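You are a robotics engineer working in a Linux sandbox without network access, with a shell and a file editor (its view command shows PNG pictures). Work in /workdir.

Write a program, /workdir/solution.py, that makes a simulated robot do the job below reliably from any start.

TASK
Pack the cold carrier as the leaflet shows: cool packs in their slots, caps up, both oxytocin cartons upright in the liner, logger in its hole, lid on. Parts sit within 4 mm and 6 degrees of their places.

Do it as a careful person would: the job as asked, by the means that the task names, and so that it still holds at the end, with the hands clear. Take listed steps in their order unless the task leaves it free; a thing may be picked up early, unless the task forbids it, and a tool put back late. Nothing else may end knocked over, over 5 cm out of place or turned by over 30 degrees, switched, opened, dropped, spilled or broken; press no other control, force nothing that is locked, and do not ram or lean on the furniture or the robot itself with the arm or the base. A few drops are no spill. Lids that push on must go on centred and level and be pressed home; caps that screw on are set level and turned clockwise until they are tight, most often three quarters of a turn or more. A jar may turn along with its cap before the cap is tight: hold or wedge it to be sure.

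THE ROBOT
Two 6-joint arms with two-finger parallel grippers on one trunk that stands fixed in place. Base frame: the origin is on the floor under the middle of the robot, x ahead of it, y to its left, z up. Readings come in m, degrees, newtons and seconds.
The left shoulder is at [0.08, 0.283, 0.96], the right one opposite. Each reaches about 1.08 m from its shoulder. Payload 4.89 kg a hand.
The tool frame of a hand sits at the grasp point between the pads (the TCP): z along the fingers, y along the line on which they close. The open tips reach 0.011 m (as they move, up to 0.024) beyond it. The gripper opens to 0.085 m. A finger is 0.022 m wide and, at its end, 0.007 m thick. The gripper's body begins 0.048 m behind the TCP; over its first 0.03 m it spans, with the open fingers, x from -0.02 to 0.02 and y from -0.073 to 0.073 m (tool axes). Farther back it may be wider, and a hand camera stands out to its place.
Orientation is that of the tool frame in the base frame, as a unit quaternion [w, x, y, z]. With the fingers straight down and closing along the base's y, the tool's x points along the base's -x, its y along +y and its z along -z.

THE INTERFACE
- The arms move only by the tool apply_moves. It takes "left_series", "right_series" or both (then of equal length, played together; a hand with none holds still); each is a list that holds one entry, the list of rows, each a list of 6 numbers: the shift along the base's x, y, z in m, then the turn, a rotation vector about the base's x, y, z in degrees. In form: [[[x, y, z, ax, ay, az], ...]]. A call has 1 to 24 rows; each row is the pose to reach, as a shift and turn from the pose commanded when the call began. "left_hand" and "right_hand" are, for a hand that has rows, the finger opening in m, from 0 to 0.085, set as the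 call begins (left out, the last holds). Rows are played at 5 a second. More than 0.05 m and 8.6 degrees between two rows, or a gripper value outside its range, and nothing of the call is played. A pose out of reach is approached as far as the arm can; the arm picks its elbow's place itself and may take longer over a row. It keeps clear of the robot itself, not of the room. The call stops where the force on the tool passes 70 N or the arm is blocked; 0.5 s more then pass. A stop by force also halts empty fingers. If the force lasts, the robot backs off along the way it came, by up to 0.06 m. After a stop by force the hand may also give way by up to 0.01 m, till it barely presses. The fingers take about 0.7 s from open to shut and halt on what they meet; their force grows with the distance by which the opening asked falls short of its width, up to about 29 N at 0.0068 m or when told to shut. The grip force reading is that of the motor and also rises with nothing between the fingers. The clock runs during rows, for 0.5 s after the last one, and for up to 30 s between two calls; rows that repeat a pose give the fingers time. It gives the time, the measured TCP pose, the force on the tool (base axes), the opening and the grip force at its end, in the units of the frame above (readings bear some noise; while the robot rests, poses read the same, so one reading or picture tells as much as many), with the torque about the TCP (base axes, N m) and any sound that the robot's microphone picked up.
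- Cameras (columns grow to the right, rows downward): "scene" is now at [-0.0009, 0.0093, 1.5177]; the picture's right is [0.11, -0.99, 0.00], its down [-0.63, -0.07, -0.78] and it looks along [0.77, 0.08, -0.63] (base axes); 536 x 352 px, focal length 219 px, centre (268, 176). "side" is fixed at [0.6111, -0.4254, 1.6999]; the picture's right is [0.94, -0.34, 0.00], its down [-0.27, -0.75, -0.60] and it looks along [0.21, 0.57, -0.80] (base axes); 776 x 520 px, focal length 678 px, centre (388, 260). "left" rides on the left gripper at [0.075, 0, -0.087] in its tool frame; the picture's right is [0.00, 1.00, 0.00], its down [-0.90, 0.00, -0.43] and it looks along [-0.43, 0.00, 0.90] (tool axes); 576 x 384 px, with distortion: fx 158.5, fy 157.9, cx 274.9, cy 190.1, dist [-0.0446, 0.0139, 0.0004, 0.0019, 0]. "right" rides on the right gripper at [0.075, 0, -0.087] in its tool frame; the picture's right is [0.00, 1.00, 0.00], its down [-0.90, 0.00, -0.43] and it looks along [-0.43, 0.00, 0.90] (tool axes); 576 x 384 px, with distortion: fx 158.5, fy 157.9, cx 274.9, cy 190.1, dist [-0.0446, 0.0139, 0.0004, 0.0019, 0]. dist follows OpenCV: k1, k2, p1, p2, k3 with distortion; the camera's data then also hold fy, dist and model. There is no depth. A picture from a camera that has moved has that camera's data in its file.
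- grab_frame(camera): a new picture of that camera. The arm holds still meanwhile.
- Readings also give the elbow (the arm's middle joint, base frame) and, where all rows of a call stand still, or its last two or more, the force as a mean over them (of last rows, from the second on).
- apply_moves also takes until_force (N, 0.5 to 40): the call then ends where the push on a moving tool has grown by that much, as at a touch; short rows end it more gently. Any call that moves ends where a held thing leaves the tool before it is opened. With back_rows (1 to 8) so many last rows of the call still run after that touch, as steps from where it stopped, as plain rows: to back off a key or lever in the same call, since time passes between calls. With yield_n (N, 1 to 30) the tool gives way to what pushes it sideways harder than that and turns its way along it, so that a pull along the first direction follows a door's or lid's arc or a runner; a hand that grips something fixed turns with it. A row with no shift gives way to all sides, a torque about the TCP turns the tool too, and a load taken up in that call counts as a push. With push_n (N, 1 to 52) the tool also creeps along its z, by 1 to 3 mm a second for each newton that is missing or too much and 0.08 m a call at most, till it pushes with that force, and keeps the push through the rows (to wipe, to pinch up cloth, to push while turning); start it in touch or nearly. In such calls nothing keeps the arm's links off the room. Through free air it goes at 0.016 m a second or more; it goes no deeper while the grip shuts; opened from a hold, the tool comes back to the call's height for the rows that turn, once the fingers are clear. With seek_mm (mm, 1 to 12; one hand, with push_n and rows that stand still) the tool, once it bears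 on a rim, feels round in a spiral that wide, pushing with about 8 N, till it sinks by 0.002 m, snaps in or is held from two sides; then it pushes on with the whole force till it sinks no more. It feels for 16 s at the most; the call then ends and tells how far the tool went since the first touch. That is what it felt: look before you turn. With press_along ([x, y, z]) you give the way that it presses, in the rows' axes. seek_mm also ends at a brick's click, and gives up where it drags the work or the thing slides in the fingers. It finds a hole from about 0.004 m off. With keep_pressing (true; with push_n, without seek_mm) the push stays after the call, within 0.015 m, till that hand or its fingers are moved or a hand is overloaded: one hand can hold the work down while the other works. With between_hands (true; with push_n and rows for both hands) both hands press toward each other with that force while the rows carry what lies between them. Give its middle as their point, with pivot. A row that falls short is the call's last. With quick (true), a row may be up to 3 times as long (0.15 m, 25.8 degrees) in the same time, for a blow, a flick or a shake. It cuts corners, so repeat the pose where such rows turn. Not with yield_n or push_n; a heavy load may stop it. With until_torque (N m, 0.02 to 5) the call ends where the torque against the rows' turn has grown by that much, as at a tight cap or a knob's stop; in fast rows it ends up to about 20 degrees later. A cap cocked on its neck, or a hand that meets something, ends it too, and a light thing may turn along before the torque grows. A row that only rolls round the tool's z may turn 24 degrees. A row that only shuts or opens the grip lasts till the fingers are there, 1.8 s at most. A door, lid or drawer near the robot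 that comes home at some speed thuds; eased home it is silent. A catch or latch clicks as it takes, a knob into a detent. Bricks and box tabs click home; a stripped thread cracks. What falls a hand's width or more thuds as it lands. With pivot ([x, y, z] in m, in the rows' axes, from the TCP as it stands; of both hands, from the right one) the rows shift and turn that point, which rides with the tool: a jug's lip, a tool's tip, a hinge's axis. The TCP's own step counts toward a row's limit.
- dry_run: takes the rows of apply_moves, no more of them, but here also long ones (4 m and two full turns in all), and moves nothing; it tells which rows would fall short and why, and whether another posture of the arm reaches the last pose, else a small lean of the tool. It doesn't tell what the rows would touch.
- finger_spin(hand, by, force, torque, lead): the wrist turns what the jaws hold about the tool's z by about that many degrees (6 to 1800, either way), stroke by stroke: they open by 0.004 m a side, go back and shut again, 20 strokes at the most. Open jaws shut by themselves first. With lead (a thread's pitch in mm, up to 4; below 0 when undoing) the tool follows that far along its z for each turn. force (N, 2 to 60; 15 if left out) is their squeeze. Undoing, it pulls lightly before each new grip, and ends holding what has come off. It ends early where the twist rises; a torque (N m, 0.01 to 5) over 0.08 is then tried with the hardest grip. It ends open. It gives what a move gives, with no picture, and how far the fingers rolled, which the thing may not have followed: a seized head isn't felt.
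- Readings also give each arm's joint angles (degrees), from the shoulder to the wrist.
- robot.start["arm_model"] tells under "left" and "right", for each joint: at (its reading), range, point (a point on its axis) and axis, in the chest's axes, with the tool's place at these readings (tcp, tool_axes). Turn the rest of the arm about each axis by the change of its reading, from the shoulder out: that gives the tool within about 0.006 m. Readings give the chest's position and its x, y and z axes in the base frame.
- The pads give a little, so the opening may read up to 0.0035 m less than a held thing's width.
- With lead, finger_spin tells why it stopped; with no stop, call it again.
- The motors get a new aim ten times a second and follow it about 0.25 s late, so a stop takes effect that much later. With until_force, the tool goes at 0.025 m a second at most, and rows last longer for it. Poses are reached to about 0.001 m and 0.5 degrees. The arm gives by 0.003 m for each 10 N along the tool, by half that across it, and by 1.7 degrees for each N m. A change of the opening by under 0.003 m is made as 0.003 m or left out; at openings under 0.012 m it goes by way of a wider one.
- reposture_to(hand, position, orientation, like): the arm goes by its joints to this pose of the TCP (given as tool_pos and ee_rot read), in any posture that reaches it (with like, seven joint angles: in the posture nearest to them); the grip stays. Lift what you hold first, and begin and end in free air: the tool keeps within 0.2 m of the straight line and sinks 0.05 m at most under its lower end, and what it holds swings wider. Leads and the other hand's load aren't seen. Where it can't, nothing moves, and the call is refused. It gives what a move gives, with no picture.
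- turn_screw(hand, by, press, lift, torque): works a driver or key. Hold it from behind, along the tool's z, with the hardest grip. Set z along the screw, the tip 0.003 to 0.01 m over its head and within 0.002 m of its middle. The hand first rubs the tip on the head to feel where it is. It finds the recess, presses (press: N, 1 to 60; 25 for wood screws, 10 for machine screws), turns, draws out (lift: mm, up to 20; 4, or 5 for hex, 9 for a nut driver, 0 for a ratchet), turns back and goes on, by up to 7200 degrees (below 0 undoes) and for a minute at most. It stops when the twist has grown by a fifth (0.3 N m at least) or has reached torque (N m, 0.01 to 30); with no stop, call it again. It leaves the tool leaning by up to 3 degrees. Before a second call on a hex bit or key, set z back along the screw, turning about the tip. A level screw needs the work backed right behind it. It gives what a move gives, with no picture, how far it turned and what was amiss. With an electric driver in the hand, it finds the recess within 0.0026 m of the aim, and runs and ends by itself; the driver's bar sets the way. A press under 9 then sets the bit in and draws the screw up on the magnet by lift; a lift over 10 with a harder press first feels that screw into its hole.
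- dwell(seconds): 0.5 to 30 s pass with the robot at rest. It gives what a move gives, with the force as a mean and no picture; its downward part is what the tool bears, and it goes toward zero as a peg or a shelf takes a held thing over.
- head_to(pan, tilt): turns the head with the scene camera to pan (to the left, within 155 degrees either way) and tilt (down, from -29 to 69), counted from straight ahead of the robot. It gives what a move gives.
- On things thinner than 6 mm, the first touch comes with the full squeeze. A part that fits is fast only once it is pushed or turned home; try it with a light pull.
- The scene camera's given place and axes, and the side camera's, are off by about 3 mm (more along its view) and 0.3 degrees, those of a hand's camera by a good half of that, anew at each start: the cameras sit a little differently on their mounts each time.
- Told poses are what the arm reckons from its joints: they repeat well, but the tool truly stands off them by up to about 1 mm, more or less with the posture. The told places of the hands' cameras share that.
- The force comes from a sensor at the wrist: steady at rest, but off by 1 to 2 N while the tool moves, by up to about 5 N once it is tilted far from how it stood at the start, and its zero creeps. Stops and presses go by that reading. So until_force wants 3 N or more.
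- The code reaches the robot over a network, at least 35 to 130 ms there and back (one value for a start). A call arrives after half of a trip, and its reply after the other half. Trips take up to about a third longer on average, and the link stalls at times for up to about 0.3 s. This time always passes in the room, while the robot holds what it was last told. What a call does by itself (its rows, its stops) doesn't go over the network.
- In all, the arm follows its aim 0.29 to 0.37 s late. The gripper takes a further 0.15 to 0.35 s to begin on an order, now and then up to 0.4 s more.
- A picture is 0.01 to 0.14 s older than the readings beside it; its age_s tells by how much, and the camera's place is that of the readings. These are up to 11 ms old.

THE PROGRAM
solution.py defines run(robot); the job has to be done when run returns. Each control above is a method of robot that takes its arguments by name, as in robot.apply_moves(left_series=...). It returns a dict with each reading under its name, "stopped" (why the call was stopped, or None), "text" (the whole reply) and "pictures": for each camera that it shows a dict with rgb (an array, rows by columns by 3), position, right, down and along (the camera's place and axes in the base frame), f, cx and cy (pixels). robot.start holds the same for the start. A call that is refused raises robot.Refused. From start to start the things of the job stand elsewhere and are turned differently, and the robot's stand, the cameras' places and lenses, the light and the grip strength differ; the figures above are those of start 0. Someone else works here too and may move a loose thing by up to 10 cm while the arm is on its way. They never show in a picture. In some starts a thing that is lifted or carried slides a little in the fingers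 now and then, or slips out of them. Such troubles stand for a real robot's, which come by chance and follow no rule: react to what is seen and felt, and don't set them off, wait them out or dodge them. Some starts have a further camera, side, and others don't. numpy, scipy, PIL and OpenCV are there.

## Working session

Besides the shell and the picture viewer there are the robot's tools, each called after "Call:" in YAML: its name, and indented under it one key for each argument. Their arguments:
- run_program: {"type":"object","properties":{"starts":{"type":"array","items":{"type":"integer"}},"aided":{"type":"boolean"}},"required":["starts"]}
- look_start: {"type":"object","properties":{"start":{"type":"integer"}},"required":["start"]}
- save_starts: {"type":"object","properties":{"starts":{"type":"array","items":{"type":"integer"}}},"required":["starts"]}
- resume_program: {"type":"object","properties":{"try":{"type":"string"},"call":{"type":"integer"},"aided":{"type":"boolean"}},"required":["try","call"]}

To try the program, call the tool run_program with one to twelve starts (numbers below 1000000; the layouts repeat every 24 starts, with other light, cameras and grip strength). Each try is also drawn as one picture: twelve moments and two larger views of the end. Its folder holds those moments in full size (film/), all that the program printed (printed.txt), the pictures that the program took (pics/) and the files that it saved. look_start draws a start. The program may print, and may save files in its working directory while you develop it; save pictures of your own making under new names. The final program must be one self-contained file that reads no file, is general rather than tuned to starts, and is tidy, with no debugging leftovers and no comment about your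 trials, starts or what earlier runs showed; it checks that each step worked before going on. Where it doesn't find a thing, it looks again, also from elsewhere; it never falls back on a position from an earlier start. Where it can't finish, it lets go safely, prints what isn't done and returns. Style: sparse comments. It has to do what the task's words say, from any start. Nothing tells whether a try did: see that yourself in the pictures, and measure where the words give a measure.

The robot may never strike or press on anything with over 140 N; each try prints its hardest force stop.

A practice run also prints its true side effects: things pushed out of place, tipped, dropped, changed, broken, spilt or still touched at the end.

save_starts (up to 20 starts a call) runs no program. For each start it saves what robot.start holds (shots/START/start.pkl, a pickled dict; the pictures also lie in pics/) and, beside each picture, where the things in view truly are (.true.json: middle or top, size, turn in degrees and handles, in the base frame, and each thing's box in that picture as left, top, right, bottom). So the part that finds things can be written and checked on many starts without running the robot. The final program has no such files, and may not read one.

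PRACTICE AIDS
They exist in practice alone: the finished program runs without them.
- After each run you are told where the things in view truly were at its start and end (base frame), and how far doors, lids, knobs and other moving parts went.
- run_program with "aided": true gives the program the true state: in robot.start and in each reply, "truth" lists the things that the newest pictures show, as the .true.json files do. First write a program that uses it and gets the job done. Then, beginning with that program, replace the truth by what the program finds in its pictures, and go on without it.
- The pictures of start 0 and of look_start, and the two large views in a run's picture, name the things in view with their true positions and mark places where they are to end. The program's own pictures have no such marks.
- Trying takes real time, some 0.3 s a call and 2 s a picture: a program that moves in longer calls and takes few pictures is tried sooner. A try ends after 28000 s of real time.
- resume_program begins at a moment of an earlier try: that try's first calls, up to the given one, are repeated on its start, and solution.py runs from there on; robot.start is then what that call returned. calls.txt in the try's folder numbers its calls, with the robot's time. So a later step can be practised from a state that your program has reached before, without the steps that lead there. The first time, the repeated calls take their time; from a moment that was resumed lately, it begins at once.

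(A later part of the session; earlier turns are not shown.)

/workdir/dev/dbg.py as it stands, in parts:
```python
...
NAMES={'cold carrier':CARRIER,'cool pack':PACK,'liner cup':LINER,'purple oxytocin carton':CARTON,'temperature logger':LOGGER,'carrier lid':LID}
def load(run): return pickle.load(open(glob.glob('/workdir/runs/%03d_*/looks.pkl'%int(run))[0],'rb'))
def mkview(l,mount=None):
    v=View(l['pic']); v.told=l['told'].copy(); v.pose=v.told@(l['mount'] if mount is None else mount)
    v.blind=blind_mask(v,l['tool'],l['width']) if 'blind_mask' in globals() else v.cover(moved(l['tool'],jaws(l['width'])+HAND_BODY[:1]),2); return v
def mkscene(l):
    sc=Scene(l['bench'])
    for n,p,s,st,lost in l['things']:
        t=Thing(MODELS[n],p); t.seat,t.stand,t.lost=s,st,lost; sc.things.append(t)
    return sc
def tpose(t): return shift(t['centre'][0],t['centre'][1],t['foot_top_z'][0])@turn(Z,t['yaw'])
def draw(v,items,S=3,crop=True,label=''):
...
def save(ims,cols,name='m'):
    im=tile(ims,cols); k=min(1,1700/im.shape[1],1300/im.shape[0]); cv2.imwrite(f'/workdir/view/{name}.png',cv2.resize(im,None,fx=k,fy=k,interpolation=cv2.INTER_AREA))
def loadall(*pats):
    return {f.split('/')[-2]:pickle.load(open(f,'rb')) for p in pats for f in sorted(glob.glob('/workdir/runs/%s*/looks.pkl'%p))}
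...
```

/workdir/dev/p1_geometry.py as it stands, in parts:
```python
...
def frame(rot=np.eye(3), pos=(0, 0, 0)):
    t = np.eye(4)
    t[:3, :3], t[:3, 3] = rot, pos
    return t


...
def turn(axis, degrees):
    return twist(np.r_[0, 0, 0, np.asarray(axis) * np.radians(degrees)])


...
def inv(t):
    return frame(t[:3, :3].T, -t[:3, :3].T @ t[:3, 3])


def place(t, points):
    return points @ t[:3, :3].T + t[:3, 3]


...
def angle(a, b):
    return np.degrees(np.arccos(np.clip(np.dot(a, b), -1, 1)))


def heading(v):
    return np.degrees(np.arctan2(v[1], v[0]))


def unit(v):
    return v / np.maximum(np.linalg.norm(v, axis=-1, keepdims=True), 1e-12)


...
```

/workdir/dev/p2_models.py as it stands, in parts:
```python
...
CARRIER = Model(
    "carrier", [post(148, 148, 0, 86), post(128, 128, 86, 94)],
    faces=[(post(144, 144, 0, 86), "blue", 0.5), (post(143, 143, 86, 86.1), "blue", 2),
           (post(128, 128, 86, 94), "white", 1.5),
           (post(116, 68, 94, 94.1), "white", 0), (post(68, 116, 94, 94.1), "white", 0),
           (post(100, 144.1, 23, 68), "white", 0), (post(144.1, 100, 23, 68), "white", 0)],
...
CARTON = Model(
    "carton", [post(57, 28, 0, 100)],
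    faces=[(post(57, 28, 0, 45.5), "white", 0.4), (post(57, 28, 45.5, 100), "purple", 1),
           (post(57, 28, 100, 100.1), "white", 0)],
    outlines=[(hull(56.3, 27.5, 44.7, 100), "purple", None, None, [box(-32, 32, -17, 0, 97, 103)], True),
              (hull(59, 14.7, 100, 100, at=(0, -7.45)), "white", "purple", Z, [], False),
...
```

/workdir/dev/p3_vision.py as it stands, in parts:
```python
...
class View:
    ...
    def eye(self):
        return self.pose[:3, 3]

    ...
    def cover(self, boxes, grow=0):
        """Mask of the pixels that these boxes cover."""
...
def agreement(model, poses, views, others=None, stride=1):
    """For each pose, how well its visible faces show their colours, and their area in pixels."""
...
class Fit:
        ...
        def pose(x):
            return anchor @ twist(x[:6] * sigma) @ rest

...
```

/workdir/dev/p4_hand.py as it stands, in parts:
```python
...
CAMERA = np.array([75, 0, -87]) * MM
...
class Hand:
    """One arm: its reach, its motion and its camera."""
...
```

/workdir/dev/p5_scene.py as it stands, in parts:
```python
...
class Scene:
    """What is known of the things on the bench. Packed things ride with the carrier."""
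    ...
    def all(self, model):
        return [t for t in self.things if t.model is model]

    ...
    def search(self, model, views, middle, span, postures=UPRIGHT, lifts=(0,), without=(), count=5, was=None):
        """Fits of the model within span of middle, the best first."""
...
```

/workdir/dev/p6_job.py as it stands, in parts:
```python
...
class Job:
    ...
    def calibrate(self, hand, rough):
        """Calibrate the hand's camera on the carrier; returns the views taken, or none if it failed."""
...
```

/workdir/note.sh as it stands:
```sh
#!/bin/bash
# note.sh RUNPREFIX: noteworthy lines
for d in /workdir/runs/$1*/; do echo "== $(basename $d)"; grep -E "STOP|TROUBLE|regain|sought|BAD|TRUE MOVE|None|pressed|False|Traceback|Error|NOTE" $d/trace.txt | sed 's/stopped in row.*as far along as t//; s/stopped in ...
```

```bash
cd /workdir && ./note.sh 014_start16 170 | head -40; echo ......; ./note.sh 014_start18 170 | head -30; echo ......; ./note.sh 014_start19 170 | head -30
```

```text
== 014_start16
   67 #34 collect cool pack False 4.6s ['err [-0.7 -0.1  0.9] yaw -0.7 tilt 0.0/0', 'err [-0.2 -0.2  0.2] yaw -0.7 tilt 0.0/0', 'err [-0.4 -1.1  0.5] yaw -0.5 tilt 0.0/0'
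  230 #114   regain carton True 0.2s [0.71, -0.171, 0.9] err [-0.6 -0.5  0. ] yaw 0.0 tilt 0.0/0 ['1.00/1.00', '0.99/1.00', '0.99/1.00', '0.96/1.00']
  330 #165 seated carton False 0.0s [ 0.5 14.6 39.4] [] err [ 0.7  0.3 22. ] yaw 0.5 tilt 0.4/0
  347 #173 seated carton False 0.3s [-0.7 15.2 40.8] [] err [ 0.7  0.3 22. ] yaw 0.5 tilt 0.4/0
  347 #173   regain carton True 63.9s [0.766, 0.051, 0.938] err [ -9.5 -16.6  19.7] yaw -121.7 tilt 66.1/0 ['0.61/0.70', '0.67/0.45', '0.51/0.49', '0.57/0.32']
  347 #173 sought carton
  347 #173 fetched carton None
  402 #185    STOP right F [-0.7, -0.3, 0.2] w 0.07 z 0.9186 
  407 #189 NOTE set down [0.922, -0.065, 0.85] tilt 0
  407 #189 fetched carton None
  435 #199    STOP right F [-0.1, -0.6, -0.1] w 0.07 z 0.9187 
  440 #203 NOTE set down [0.922, -0.065, 0.85] tilt 0
  440 #203 fetched carton None
  469 #213    STOP right F [-0.8, -0.2, -1.6] w 0.07 z 0.9192 
  475 #217 NOTE set down [0.922, -0.065, 0.85] tilt 0
  475 #217 fetched carton None
  503 #227    STOP right F [-0.9, -1.1, -1.2] w 0.07 z 0.9193 
  508 #231 NOTE set down [0.922, -0.065, 0.85] tilt 0
  508 #231 fetched carton None
  535 #241    STOP right  F [-0.8, -0.8, -1.7] w 0.07 z 0.919 
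  541 #245 NOTE set down [0.922, -0.065, 0.85] tilt 0
  541 #245 fetched carton None
  568 #255    STOP right F [-1.2, -0.3, -1.9] w 0.07 z 0.9195 
  573 #259 NOTE set down [0.922, -0.065, 0.85] tilt 0
  573 #259 fetched carton None
  601 #269    STOP right F [-0.9, -0.5, -0.3] w 0.07 z 0.9185 
  607 #273 NOTE set down [0.922, -0.065, 0.85] tilt 0
  607 #273 fetched carton None
  635 #283    STOP right F [-1.5, -0.4, 0.0] w 0.07 z 0.919 
  640 #287 NOTE set down [0.922, -0.065, 0.85] tilt 0
  640 #287 fetched carton None
  668 #297    STOP right F [-0.3, -0.6, -0.7] w 0.07 z 0.9187 
  673 #301 NOTE set down [0.922, -0.065, 0.85] tilt 0
  673 #301 fetched carton None
  701 #311    STOP right F [-1.0, -0.5, 0.7] w 0.07 z 0.9185 
  706 #315 NOTE set down [0.922, -0.065, 0.85] tilt 0
  706 #315 fetched carton None
  735 #325    STOP right F [-0.6, -0.5, -1.4] w 0.07 z 0.9187 
  740 #329 NOTE set down [0.922, -0.065, 0.85] tilt 0
......
== 014_start18
   23 #13 calib left [ 1.2  1.6 -6.2] [0.38, 0.22, 0.24] None
   23 #13 calib left [-0.  -0.4 -2.5] [0.04, 0.07, 0.02] None
   50 #25 calib left [ 2.   1.3 -1.2] [-0.11, 0.22, 0.01] None
   50 #25 calib left [ 1.6 -0.4 -0.2] [0.09, 0.06, 0.09] None
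  361 #179 seated carton False 0.1s [-1.6 14.  36.9] [] err [ 0.7 -0.  18.3] yaw -0.6 tilt 0.5/0
  378 #187 seated carton False 0.2s [-1.2 14.7 36.7] [] err [ 0.7 -0.  18.3] yaw -0.6 tilt 0.5/0
  378 #187   regain carton False 58.6s [0.766, 0.044, 0.936] err [ 0.7 -0.  18.3] yaw -0.6 tilt 0.5/0 ['0.66/0.39', '0.65/0.32', '0.60/0.34', '0.48/0.42']
  412 #197 sought carton
  444 #213 seated logger False 0.1s [ 48.1 -49.   48. ] fill 0.87 sup 0.54 n 15 BAD err [ 0.5  0.2 13.4] yaw 0.1 tilt 0.3/0
  460 #221 sought logger
  489 #234   measure carrier d 0.24 fill 0.00 sup 0.00 n 0 BAD err [ 1.3 -0.9 -0.5] yaw 0.5 tilt 0.0/0
  489 #234 TROUBLE the carrier has moved
  502 #239    STOP right F [0.9, 0.1, 1.2] w 0.07 z 0.9181 
  508 #243 NOTE set down [0.927, -0.012, 0.849] tilt 0
  528 #255   measure carrier d 0.23 fill 0.00 sup 0.00 n 0 BAD err [ 0.7 -0.7 -0.5] yaw 0.4 tilt 0.0/0
  528 #255 TROUBLE the carrier has moved
  541 #260    STOP right F [-0.1, -0.3, 0.9] w 0.07 z 0.9177 
  546 #264 NOTE set down [0.927, -0.012, 0.849] tilt 0
  567 #276   measure carrier d 0.23 fill 0.00 sup 0.00 n 0 BAD err [ 0.6 -0.7 -0.5] yaw 0.4 tilt 0.0/0
  567 #276 TROUBLE the carrier has moved
  580 #281    STOP right F [0.5, 0.1, 1.2] w 0.07 z 0.9175 
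  585 #285 NOTE set down [0.927, -0.012, 0.849] tilt 0
  605 #297   measure carrier d 0.23 fill 0.00 sup 0.00 n 0 BAD err [ 0.7 -1.  -0.5] yaw 0.5 tilt 0.0/0
  605 #297 TROUBLE the carrier has moved
  618 #302    STOP right F [0.3, 0.0, -0.3] w 0.07 z 0.9177 
  624 #306 NOTE set down [0.927, -0.012, 0.849] tilt 0
  644 #318   measure carrier d 0.23 fill 0.00 sup 0.00 n 0 BAD err [ 0.7 -0.8 -0.5] yaw 0.4 tilt 0.0/0
  644 #318 TROUBLE the carrier has moved
  657 #323    STOP right F [0.4, 0.3, 0.5] w 0.07 z 0.9175 
......
== 014_start19
   66 #34 collect carton False 2.5s ['err [-1.7  1.1  3.3] yaw 0.4 tilt 0.0/0'] ['0.92/0.81', '0.91/0.78', '0.89/0.75', '0.82/0.33', '0.77/0.21']
  225 #114   measure carrier d 0.19 fill 0.97 sup 0.00 n 0 BAD err [ 0.  -0.3 -0.1] yaw -0.1 tilt 0.0/0
  225 #114   regain carrier False 0.9s [0.758, 0.054, 0.896] err [ 0.4  0.3 -0.9] yaw -0.3 tilt 0.1/0 ['0.73/0.51', '0.73/0.50', '0.65/0.50', '0.56/0.51']
  240 #122 seated carrier False 0.0s [0. 0. 0.] [] err [ 0.4  0.3 -0.9] yaw -0.3 tilt 0.1/0
  240 #122   regain carrier True 6.0s [0.758, 0.054, 0.896] err [ 0.2  0.3 -1. ] yaw -0.3 tilt 0.0/0 ['0.80/0.89', '0.79/0.89', '0.79/0.90', '0.79/0.89']
  240 #122 sought carrier
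  253 #124   measure carrier d 0.19 fill 0.82 sup 0.00 n 0 BAD err [ 1.8 -2.8 -0. ] yaw -2.7 tilt 0.0/0
  253 #124   regain carrier False 1.0s [0.758, 0.054, 0.896] err [ 0.2  0.3 -1. ] yaw -0.3 tilt 0.0/0 ['0.71/0.50', '0.72/0.48', '0.65/0.49', '0.54/0.50']
  268 #132 seated carrier False 0.0s [0. 0. 0.] [] err [ 0.2  0.3 -1. ] yaw -0.3 tilt 0.0/0
  268 #132   regain carrier True 7.4s [0.758, 0.054, 0.896] err [ 0.2  0.3 -0.6] yaw -0.4 tilt 0.0/0 ['0.80/0.89', '0.79/0.89', '0.79/0.89', '0.78/0.89']
  268 #132 sought carrier
  281 #134   measure carrier d 0.19 fill 0.72 sup 0.00 n 0 BAD err [ 2.9 -4.1 -0. ] yaw -3.9 tilt 0.0/0
  281 #134   regain carrier False 0.9s [0.758, 0.054, 0.896] err [ 0.2  0.3 -0.6] yaw -0.4 tilt 0.0/0 ['0.72/0.49', '0.71/0.50', '0.64/0.50', '0.54/0.50']
  297 #142 seated carrier False 0.0s [0. 0. 0.] [] err [ 0.2  0.3 -0.6] yaw -0.4 tilt 0.0/0
  297 #142   regain carrier True 5.6s [0.758, 0.054, 0.896] err [ 0.1  0.4 -0.5] yaw -0.4 tilt 0.0/0 ['0.80/0.89', '0.79/0.89', '0.79/0.89', '0.79/0.89']
  297 #142 sought carrier
  309 #144   measure carrier d 0.19 fill 0.84 sup 0.00 n 0 BAD err [ 1.6 -2.3 -0. ] yaw -2.3 tilt 0.0/0
  309 #144   regain carrier False 3.1s [0.758, 0.054, 0.896] err [ 0.1  0.4 -0.5] yaw -0.4 tilt 0.0/0 ['0.70/0.51', '0.71/0.49', '0.63/0.50', '0.54/0.51']
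  325 #152 seated carrier False 0.0s [0. 0. 0.] [] err [ 0.1  0.4 -0.5] yaw -0.4 tilt 0.0/0
  325 #152   regain carrier True 11.4s [0.758, 0.054, 0.896] err [ 0.1  0.3 -0.6] yaw -0.4 tilt 0.0/0 ['0.79/0.89', '0.79/0.89', '0.79/0.89', '0.79/0.89']
  325 #152 sought carrier
  340 #154   measure carrier d 0.19 fill 0.87 sup 0.00 n 0 BAD err [ 1.5 -2.1  0. ] yaw -2.1 tilt 0.0/0
  340 #154   regain carrier False 4.4s [0.758, 0.054, 0.896] err [ 0.1  0.3 -0.6] yaw -0.4 tilt 0.0/0 ['0.72/0.52', '0.72/0.52', '0.65/0.51', '0.55/0.52']
  356 #162 seated carrier False 0.0s [0. 0. 0.] [] err [ 0.1  0.3 -0.6] yaw -0.4 tilt 0.0/0
  356 #162   regain carrier True 29.9s [0.758, 0.054, 0.896] err [ 0.2  0.3 -1. ] yaw -0.4 tilt 0.0/0 ['0.79/0.90', '0.78/0.90', '0.78/0.90', '0.78/0.90']
  356 #162 sought carrier
  356 #162 TROUBLE the liner isn't seen twice in one place
  370 #164   measure carrier d 0.19 fill 0.84 sup 0.00 n 0 BAD err [ 1.7 -2.4  0. ] yaw -2.4 tilt 0.0/0
  370 #164   regain carrier False 1.2s [0.758, 0.054, 0.896] err [ 0.2  0.3 -1. ] yaw -0.4 tilt 0.0/0 ['0.72/0.52', '0.72/0.51', '0.68/0.52', '0.57/0.52']
```

```bash
cd /workdir && cat > /tmp/a.py <<'E'
exec(open('/workdir/dev/dbg.py').read())
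L=loadall('014_start16','014_start19','014_start18','014_start12')
ims=[]
def one(run,call,model,S=2):
    l=min(L[run],key=lambda l:abs(l['call']-call)); v=mkview(l); sc=mkscene(l)
    th=sc.all(model)
    items=[]
    for t in l['truth']:
        if NAMES.get(t['name']) is model:
            p=tpose(t); thing=min(th,key=lambda x:np.linalg.norm(x.middle-t['centre']))
            o=sc.cover(model,thing)
            print(run,call,model.name,agreement(model,[p],[v],o).T, agreement(model,[p@turn(Z,180)],[v],o).T)
            items.append((model,p,o))
    ims.append(draw(v,items,S,crop=False,label=run+' %d'%call))
one('014_start16',165,CARTON); one('014_start19',114,CARRIER); one('014_start18',234,CARRIER); one('014_start18',179,CARTON)
save(ims,2)
E
python /tmp/a.py; ./note.sh 014_start14 170 | head -20
```

```text
014_start16 165 carton [[  0.78 621.37]] [[  0.84 596.89]]
014_start16 165 carton [[0. 0.]] [[0. 0.]]
014_start19 114 carrier [[   0.96 5201.59]] [[   0.91 4939.78]]
014_start18 234 carrier [[0. 0.]] [[0. 0.]]
014_start18 179 carton [[  0.85 462.39]] [[  0.8  443.92]]
014_start18 179 carton [[0. 0.]] [[0. 0.]]
== 014_start14
   68 #34 collect carton False 2.6s ['err [ 1.3 -1.  -0.9] yaw -0.1 tilt 0.0/0'] ['0.88/0.95', '0.85/0.82', '0.84/0.81', '0.69/0.36', '0.64/0.36']
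   68 #34 collect cool pack False 7.0s ['err [ 0.8  0.  -1.3] yaw -0.4 tilt 0.0/0', 'err [-0.4 -0.2  0.1] yaw 0.3 tilt 0.0/0', 'err [ 0.5 -0.2 -0.7] yaw 0.4 tilt 0.0/0'] 
   91 #43 collect carton False 4.6s ['err [ 1.3 -1.  -0.9] yaw -0.1 tilt 0.0/0'] ['0.90/0.96', '0.90/0.95', '0.78/0.86', '0.75/0.54', '0.78/0.41']
  338 #173 seated carton False 0.1s [ 0.8 14.8 38.2] [] err [ 1.2 -0.2 19.4] yaw -1.8 tilt 0.3/0
  355 #181 seated carton False 0.4s [ 1.6 15.9 37.7] [] err [ 1.2 -0.2 19.4] yaw -1.8 tilt 0.3/0
  355 #181   regain carton False 67.0s [0.766, 0.056, 0.937] err [ 1.2 -0.2 19.4] yaw -1.8 tilt 0.3/0 ['0.48/0.57', '0.63/0.36', '0.55/0.30', '0.62/0.22']
  390 #191 sought carton
  442 #217   measure carrier d 0.20 fill 0.00 sup 1.00 n 47 BAD err [-3.1 -0.7 -0.9] yaw -0.2 tilt 0.0/0
  442 #217   regain carrier False 2.5s [0.75, 0.055, 0.897] err [-0.7  0.7 -0.3] yaw -0.1 tilt 0.1/0 ['0.84/0.53', '0.80/0.53', '0.74/0.53', '0.74/0.53']
  462 #225 seated carrier False 0.0s [0. 0. 0.] [] err [-0.7  0.7 -0.3] yaw -0.1 tilt 0.1/0
  462 #225   regain carrier True 28.7s [0.75, 0.054, 0.897] err [-0.7  0.1  0. ] yaw -0.1 tilt 0.0/0 ['0.80/0.86', '0.79/0.86', '0.79/0.86', '0.79/0.86']
  462 #225 sought carrier
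  500 #229   measure carrier d 0.20 fill 0.00 sup 1.00 n 50 BAD err [-2.  -0.8 -0.9] yaw -0.3 tilt 0.0/0
  500 #229   regain carrier False 0.9s [0.75, 0.054, 0.897] err [-0.7  0.1  0. ] yaw -0.1 tilt 0.0/0 ['0.92/0.53', '0.87/0.53', '0.86/0.53', '0.82/0.53']
  519 #237 seated carrier False 0.0s [0. 0. 0.] [] err [-0.7  0.1  0. ] yaw -0.1 tilt 0.0/0
  519 #237   regain carrier True 38.3s [0.75, 0.054, 0.897] err [-0.7  0.1 -0. ] yaw -0.1 tilt 0.1/0 ['0.80/0.86', '0.79/0.86', '0.79/0.86', '0.79/0.86']
  519 #237 sought carrier
  558 #241   measure carrier d 0.20 fill 0.00 sup 1.00 n 49 BAD err [-2.5 -0.8 -0.8] yaw -0.2 tilt 0.0/0
  558 #241   regain carrier False 0.8s [0.75, 0.054, 0.897] err [-0.7  0.1 -0. ] yaw -0.1 tilt 0.1/0 ['0.83/0.52', '0.80/0.53', '0.79/0.52', '0.79/0.52']
```

View /workdir/view/m.png

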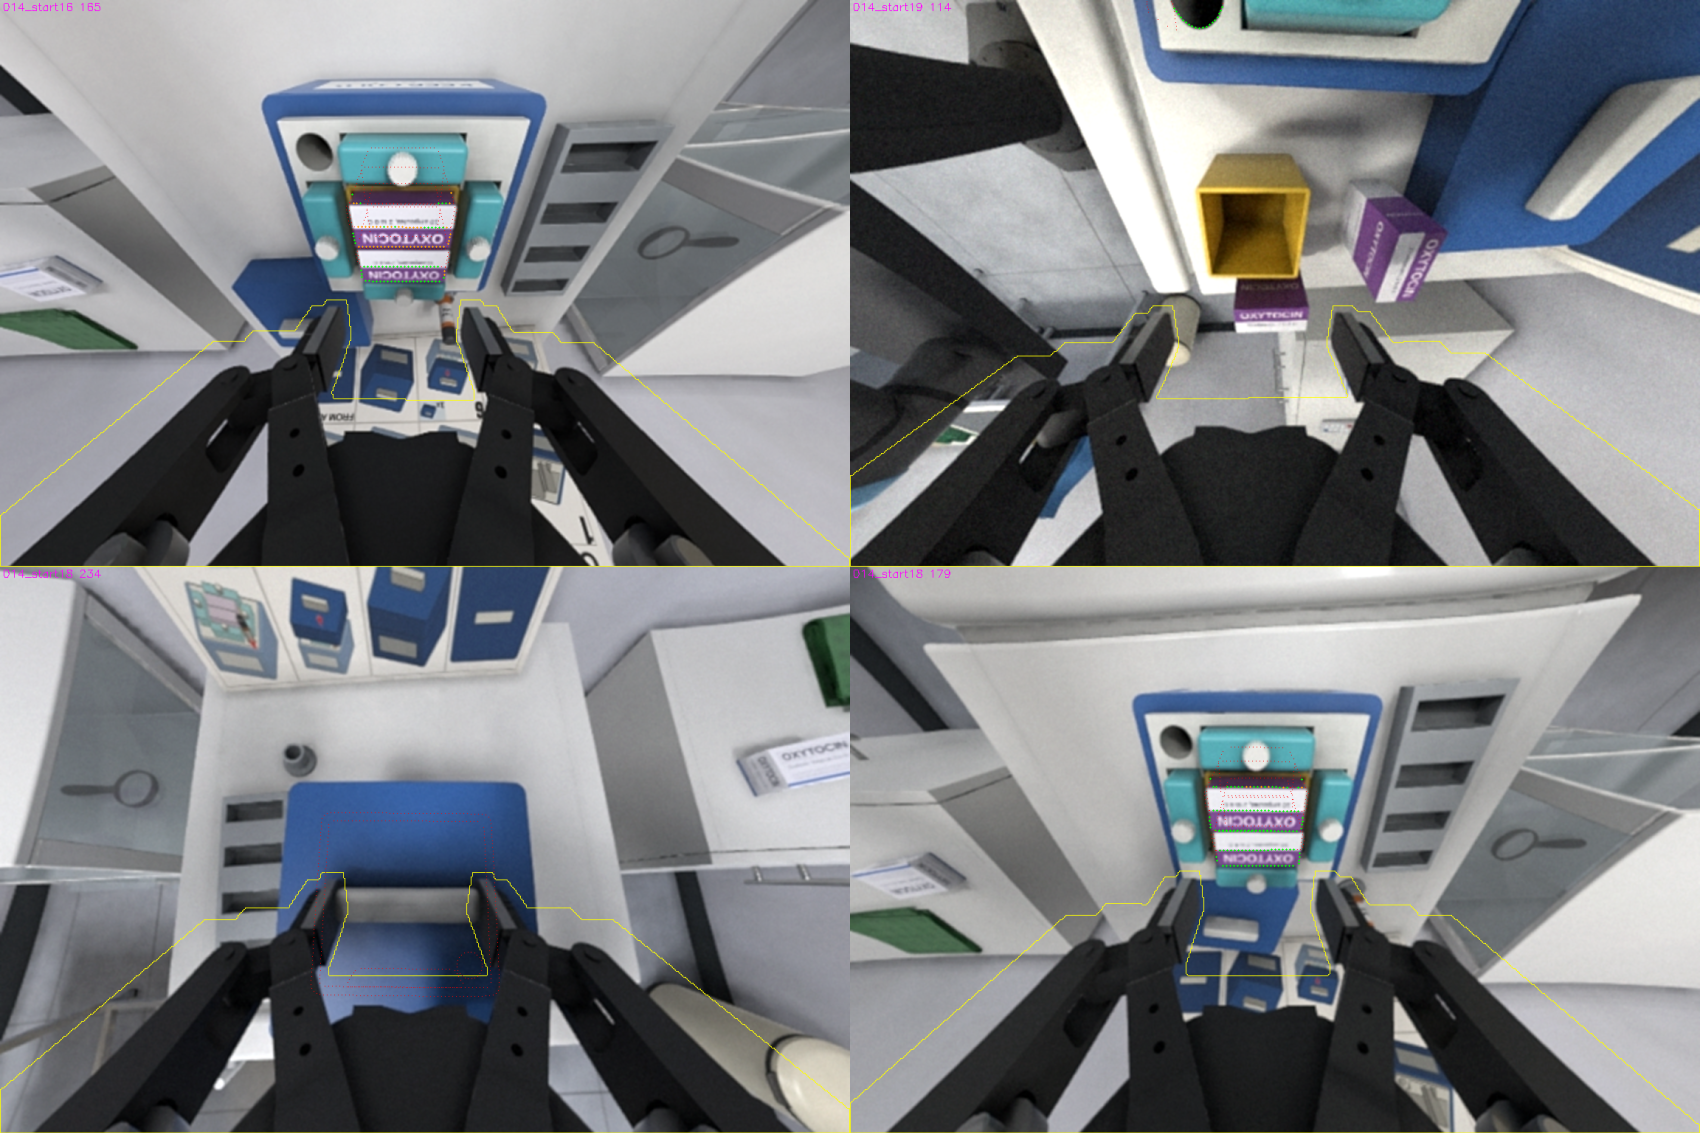

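```bash
cd /workdir && head -12 runs/014_start18/trace.txt | cut -c1-220; cat > /tmp/a.py <<'E'
exec(open('/workdir/dev/dbg.py').read())
L=loadall('014_start14','014_start18')
ims=[]
def one(run,call,model,S=1):
    l=min(L[run],key=lambda l:abs(l['call']-call)); v=mkview(l); sc=mkscene(l)
    th=sc.all(model)
    items=[]
    for t in l['truth']:
        if NAMES.get(t['name']) is model:
            p=tpose(t); 
            o=sc.cover(model,*([min(th,key=lambda x:np.linalg.norm(x.middle-t['centre']))] if th else []))
            items.append((model,p,o))
    ims.append(draw(v,items,S,crop=False,label=run+' %d'%l['call']))
one('014_start14',217,CARRIER)
for l in L['014_start18'][:5]: one('014_start18',l['call'],CARRIER)
for l in L['014_start14'][10:16]: one('014_start14',l['call'],CARTON)
save(ims,3)
E
python /tmp/a.py
```

```text
   23 #13 calib left [ 1.2  1.6 -6.2] [0.38, 0.22, 0.24] None
   23 #13 calib left [-0.  -0.4 -2.5] [0.04, 0.07, 0.02] None
   50 #25 calib left [ 2.   1.3 -1.2] [-0.11, 0.22, 0.01] None
   50 #25 calib left [ 1.6 -0.4 -0.2] [0.09, 0.06, 0.09] None
   79 #39 calib left [ 2.2  1.2 -0.3] [-0.02, 0.2, 0.17] ('0.8498', 'err [-0.1 -0.2 -0.3] yaw 0.1 tilt 0.1/0')
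  106 #51 calib right [-0.6 -0.3  0.4] [0.33, 0.15, -0.04] ('0.8492', 'err [-0.  -0.6 -0.8] yaw 0.4 tilt 0.0/0')
  124 #60 collect lid True 6.4s ['err [-0.  -0.8 -0.1] yaw 0.1 tilt 0.1/0'] ['0.90/0.93', '0.90/0.93', '0.70/0.20', '0.69/0.20']
  124 #60 collect logger True 2.3s ['err [ 0.6 -0.9 -1.4] yaw 0.1 tilt 0.0/0'] ['0.70/0.91', '0.70/0.90', '0.12/0.02', '0.12/0.00']
  124 #60 collect carton True 4.7s ['err [-0.9 -0.2 -0.1] yaw -0.3 tilt 0.1/0', 'err [ 0.3 -0.6 -0.6] yaw -0.5 tilt 0.1/0'] ['0.94/0.97', '0.94/0.96', '0.94/0.96', '0.90/0.90', '0.89/0.90']
  124 #60 collect liner True 0.4s ['err [-0.4 -0.3 -0.4] yaw 0.0 tilt 0.1/0'] ['0.87/0.82', '0.87/0.82']
  124 #60 collect cool pack True 4.5s ['err [ 0.9  0.5 -0.9] yaw -0.4 tilt 0.1/0', 'err [ 0.4  0.3 -0.4] yaw 0.1 tilt 0.0/0', 'err [ 0.9  0.1 -0.3] yaw -0.8 tilt 0.0/0', 'err [ 0.7  0.7 -0.4] yaw -0.1 tilt 0.0/0'] ['0.92
  134 #62   measure cool pack d 0.18 fill 0.95 sup 1.00 n 40 err [-0.  -0.4 -0.5] yaw -0.5 tilt 0.0/0
```

View /workdir/view/m.png

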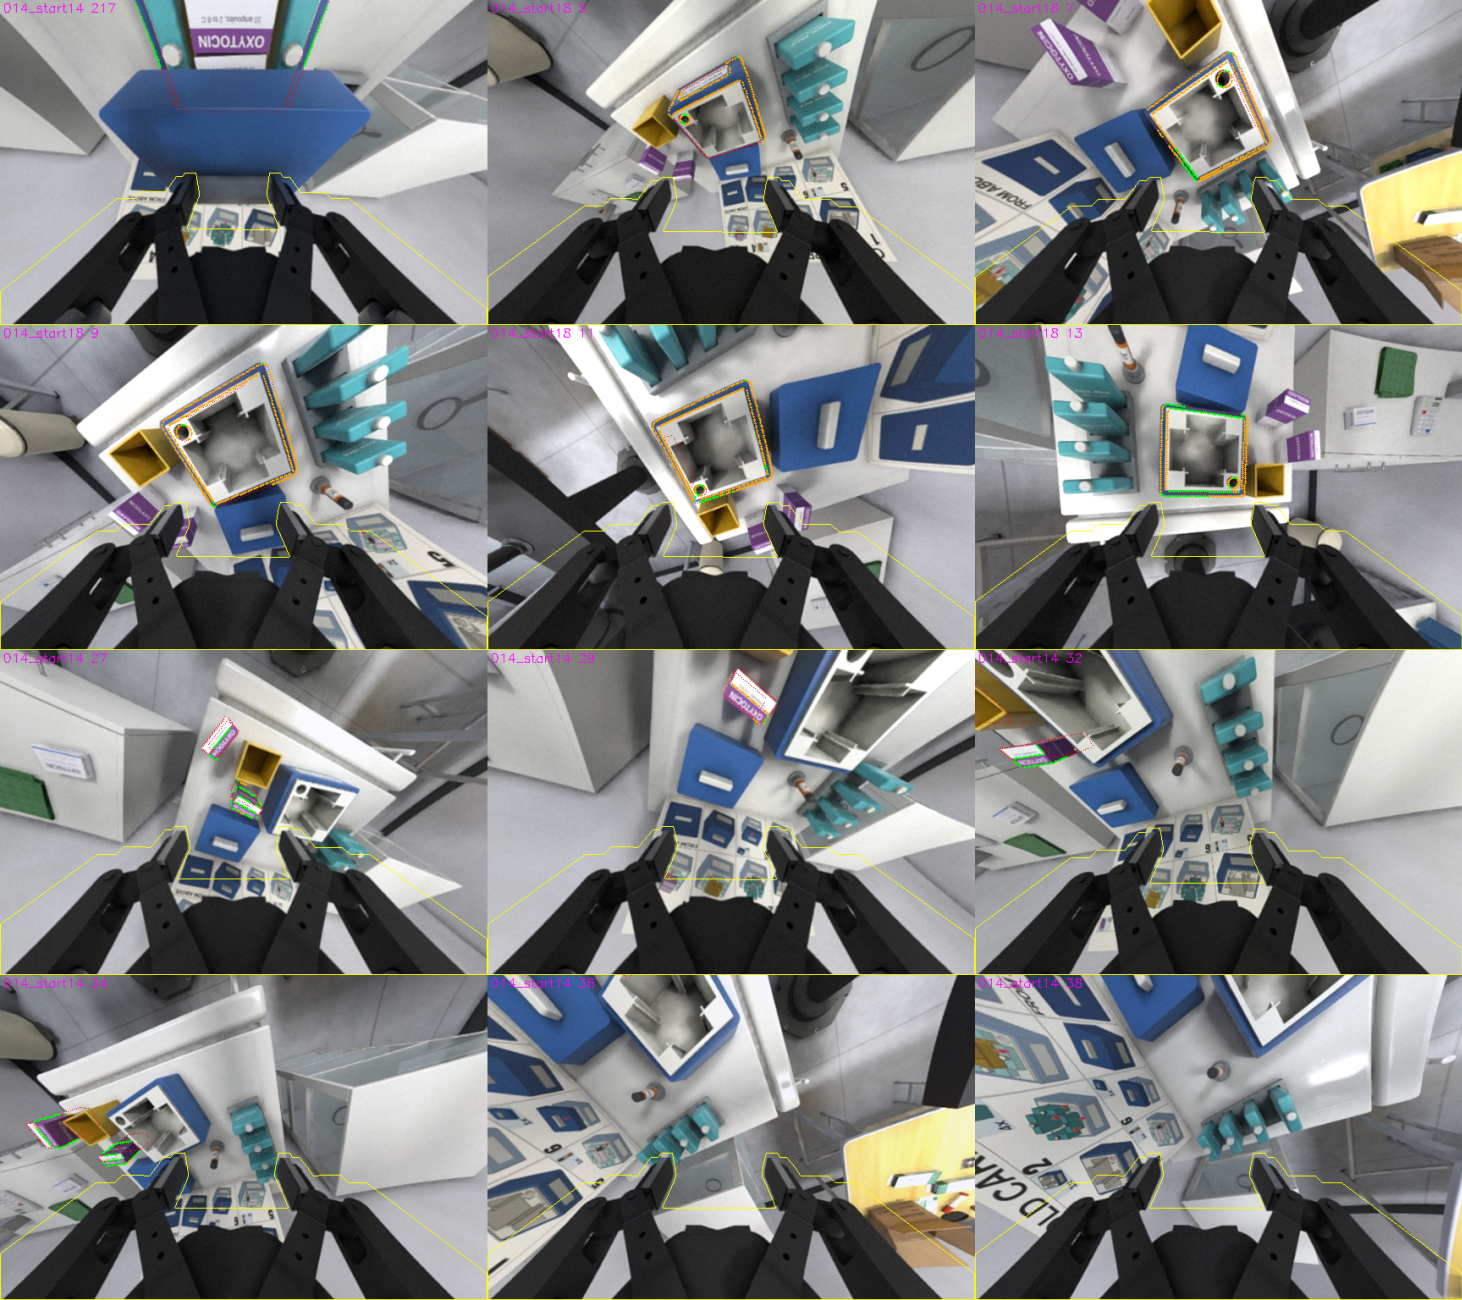

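```bash
cd /workdir && cat > dev/tcal.py <<'E'
exec(open('/workdir/dev/dbg.py').read())
import sys
for pat in sys.argv[1:]:
  for f in sorted(glob.glob('/workdir/runs/%s*/looks.pkl'%pat)):
    L=pickle.load(open(f,'rb'))
    ls=[l for l in L[:5] if l['hand']=='left' and not l['things']]
    views=[mkview(l,np.eye(4)) for l in ls]
    t=[t for t in ls[-1]['truth'] if NAMES.get(t['name']) is CARRIER][0]; tp=tpose(t)
    sc=Scene(0.85); target=place(tp,0.08*Z)+[0.007,-0.004,0]
    h=Hand.__new__(Hand); out=[]
    for fit in sc.search(CARRIER, views, target, 0.09, lifts=np.arange(-0.03, 0.031, 0.015), without=[], count=3)[:2]:
        guess = frame(pos=fit.pose[:3, 3]) @ turn(Z, heading(fit.pose[:3, 0]))
        p=h.calibrate(views,guess,10)
        out.append(('%.2f/%.2f'%(fit.fill,fit.support),(guess-tp)[:3,3]*1e3,'%.1f'%heading((inv(tp)@guess)[:3,0]),'tilt %.1f'%angle(fit.pose[:3,2],Z),None if p is None else (p-tp)[:3,3]*1e3,h.mount[:3,3]*1e3))
        if p is not None: break
    print(f.split('/')[-2],*out)
E
python dev/tcal.py 014_start1 | sed 's/array//g'
```

```text
014_start12 ('0.71/0.53', ([-0.25, -0.98, -0.71]), '-0.1', 'tilt 0.1', ([ 0.43, -0.42,  0.01]), ([0.85, 1.3 , 1.23]))
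014_start13 ('0.74/0.42', ([-1.06, -1.72, -3.17]), '0.4', 'tilt 1.3', ([ 0.37, -0.36, -1.03]), ([1.06, 1.84, 2.08]))
014_start14 ('0.82/0.62', ([ 0.01, -0.46, -0.5 ]), '0.0', 'tilt 0.1', ([ 0.15, -0.02,  0.4 ]), ([ 0.73, -0.02, -0.76]))
014_start15 ('0.76/0.51', ([-0.33,  0.78, -1.51]), '0.1', 'tilt 0.1', ([ 0.73, -0.19,  0.11]), ([-2.22,  2.76,  0.53]))
014_start16 ('0.81/0.55', ([-0.9 ,  1.46, -1.62]), '0.2', 'tilt 0.0', ([ 0.57,  0.15, -0.65]), ([-0.12,  1.79,  0.59]))
014_start17 ('0.87/0.95', ([ 0.54, -0.7 , -2.85]), '-0.1', 'tilt 0.1', ([ 0.45, -0.67, -0.89]), ([-0.46,  1.37, -1.67]))
014_start18 ('0.72/0.50', ([-2.47, -2.4 , -1.5 ]), '0.2', 'tilt 0.1', ([-0.05, -0.51, -0.35]), ([ 1.97,  1.91, -0.01]))
014_start19 ('0.77/0.44', ([-1.07, -1.8 , -0.69]), '-0.5', 'tilt 0.1', ([ 0.63,  0.18, -0.64]), ([ 1.92,  0.99, -1.21]))
```

```bash
cd /workdir && cat > /tmp/a.py <<'E'
exec(open('/workdir/dev/dbg.py').read())
L=loadall('014_start18')['014_start18']
for k in (0,5):
    ls=L[k:k+5]
    views=[mkview(l,np.eye(4)) for l in ls]
    t=[t for t in ls[-1]['truth'] if NAMES.get(t['name']) is CARRIER][0]; tp=tpose(t)
    target=place(ls[2]['tool'],0.2*unit(Z-0.2*X)+CAMERA); print(target,tp[:3,3])
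    sc=Scene(0.85); h=Hand.__new__(Hand)
    for fit in sc.search(CARRIER, views, target, 0.09, lifts=np.arange(-0.03, 0.031, 0.015), without=[], count=3):
        print('%.2f/%.2f'%(fit.fill,fit.support),(fit.pose-tp)[:3,3]*1e3,'%.1f'%heading((inv(tp)@fit.pose)[:3,0]),'tilt %.1f'%angle(fit.pose[:3,2],Z), fit.evidence)
        guess = frame(pos=fit.pose[:3, 3]) @ turn(Z, heading(fit.pose[:3, 0]))
        for v in views: v.pose=v.told
        p=h.calibrate(views,guess,10); print(p is not None, h.mount[:3,3]*1e3)
        for v in views: v.pose=v.told
E
python /tmp/a.py
```

```text
[0.75 0.04 0.93] [0.75 0.04 0.85]
0.50/0.08 [ 77.65 -15.13  -0.91] -14.5 tilt 0.0 57.943974454142534
False [ 1.18  1.61 -5.39]
0.53/0.05 [  6.57  -2.81 -28.94] -45.6 tilt 2.1 36.17967187491838
False [-0.44  1.44 -3.63]
0.58/0.03 [ 94.85 -93.51  47.71] 112.5 tilt 3.2 19.113282133584452
False [ 1.86 -2.37  1.24]
[1.03 0.02 0.93] [0.75 0.04 0.85]
0.71/0.09 [231.09 -92.94 -32.66] -12.3 tilt 5.5 52.39749888048918
False [ 2.51  2.61 -1.59]
0.63/0.07 [ 281.89 -121.68  -21.8 ] -34.7 tilt 5.8 31.516277313799975
False [-0.08  2.17  1.08]
0.60/0.03 [249.52 -25.77 -39.27] -125.5 tilt 3.3 16.894742348164655
False [1.73 1.9  1.79]
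```

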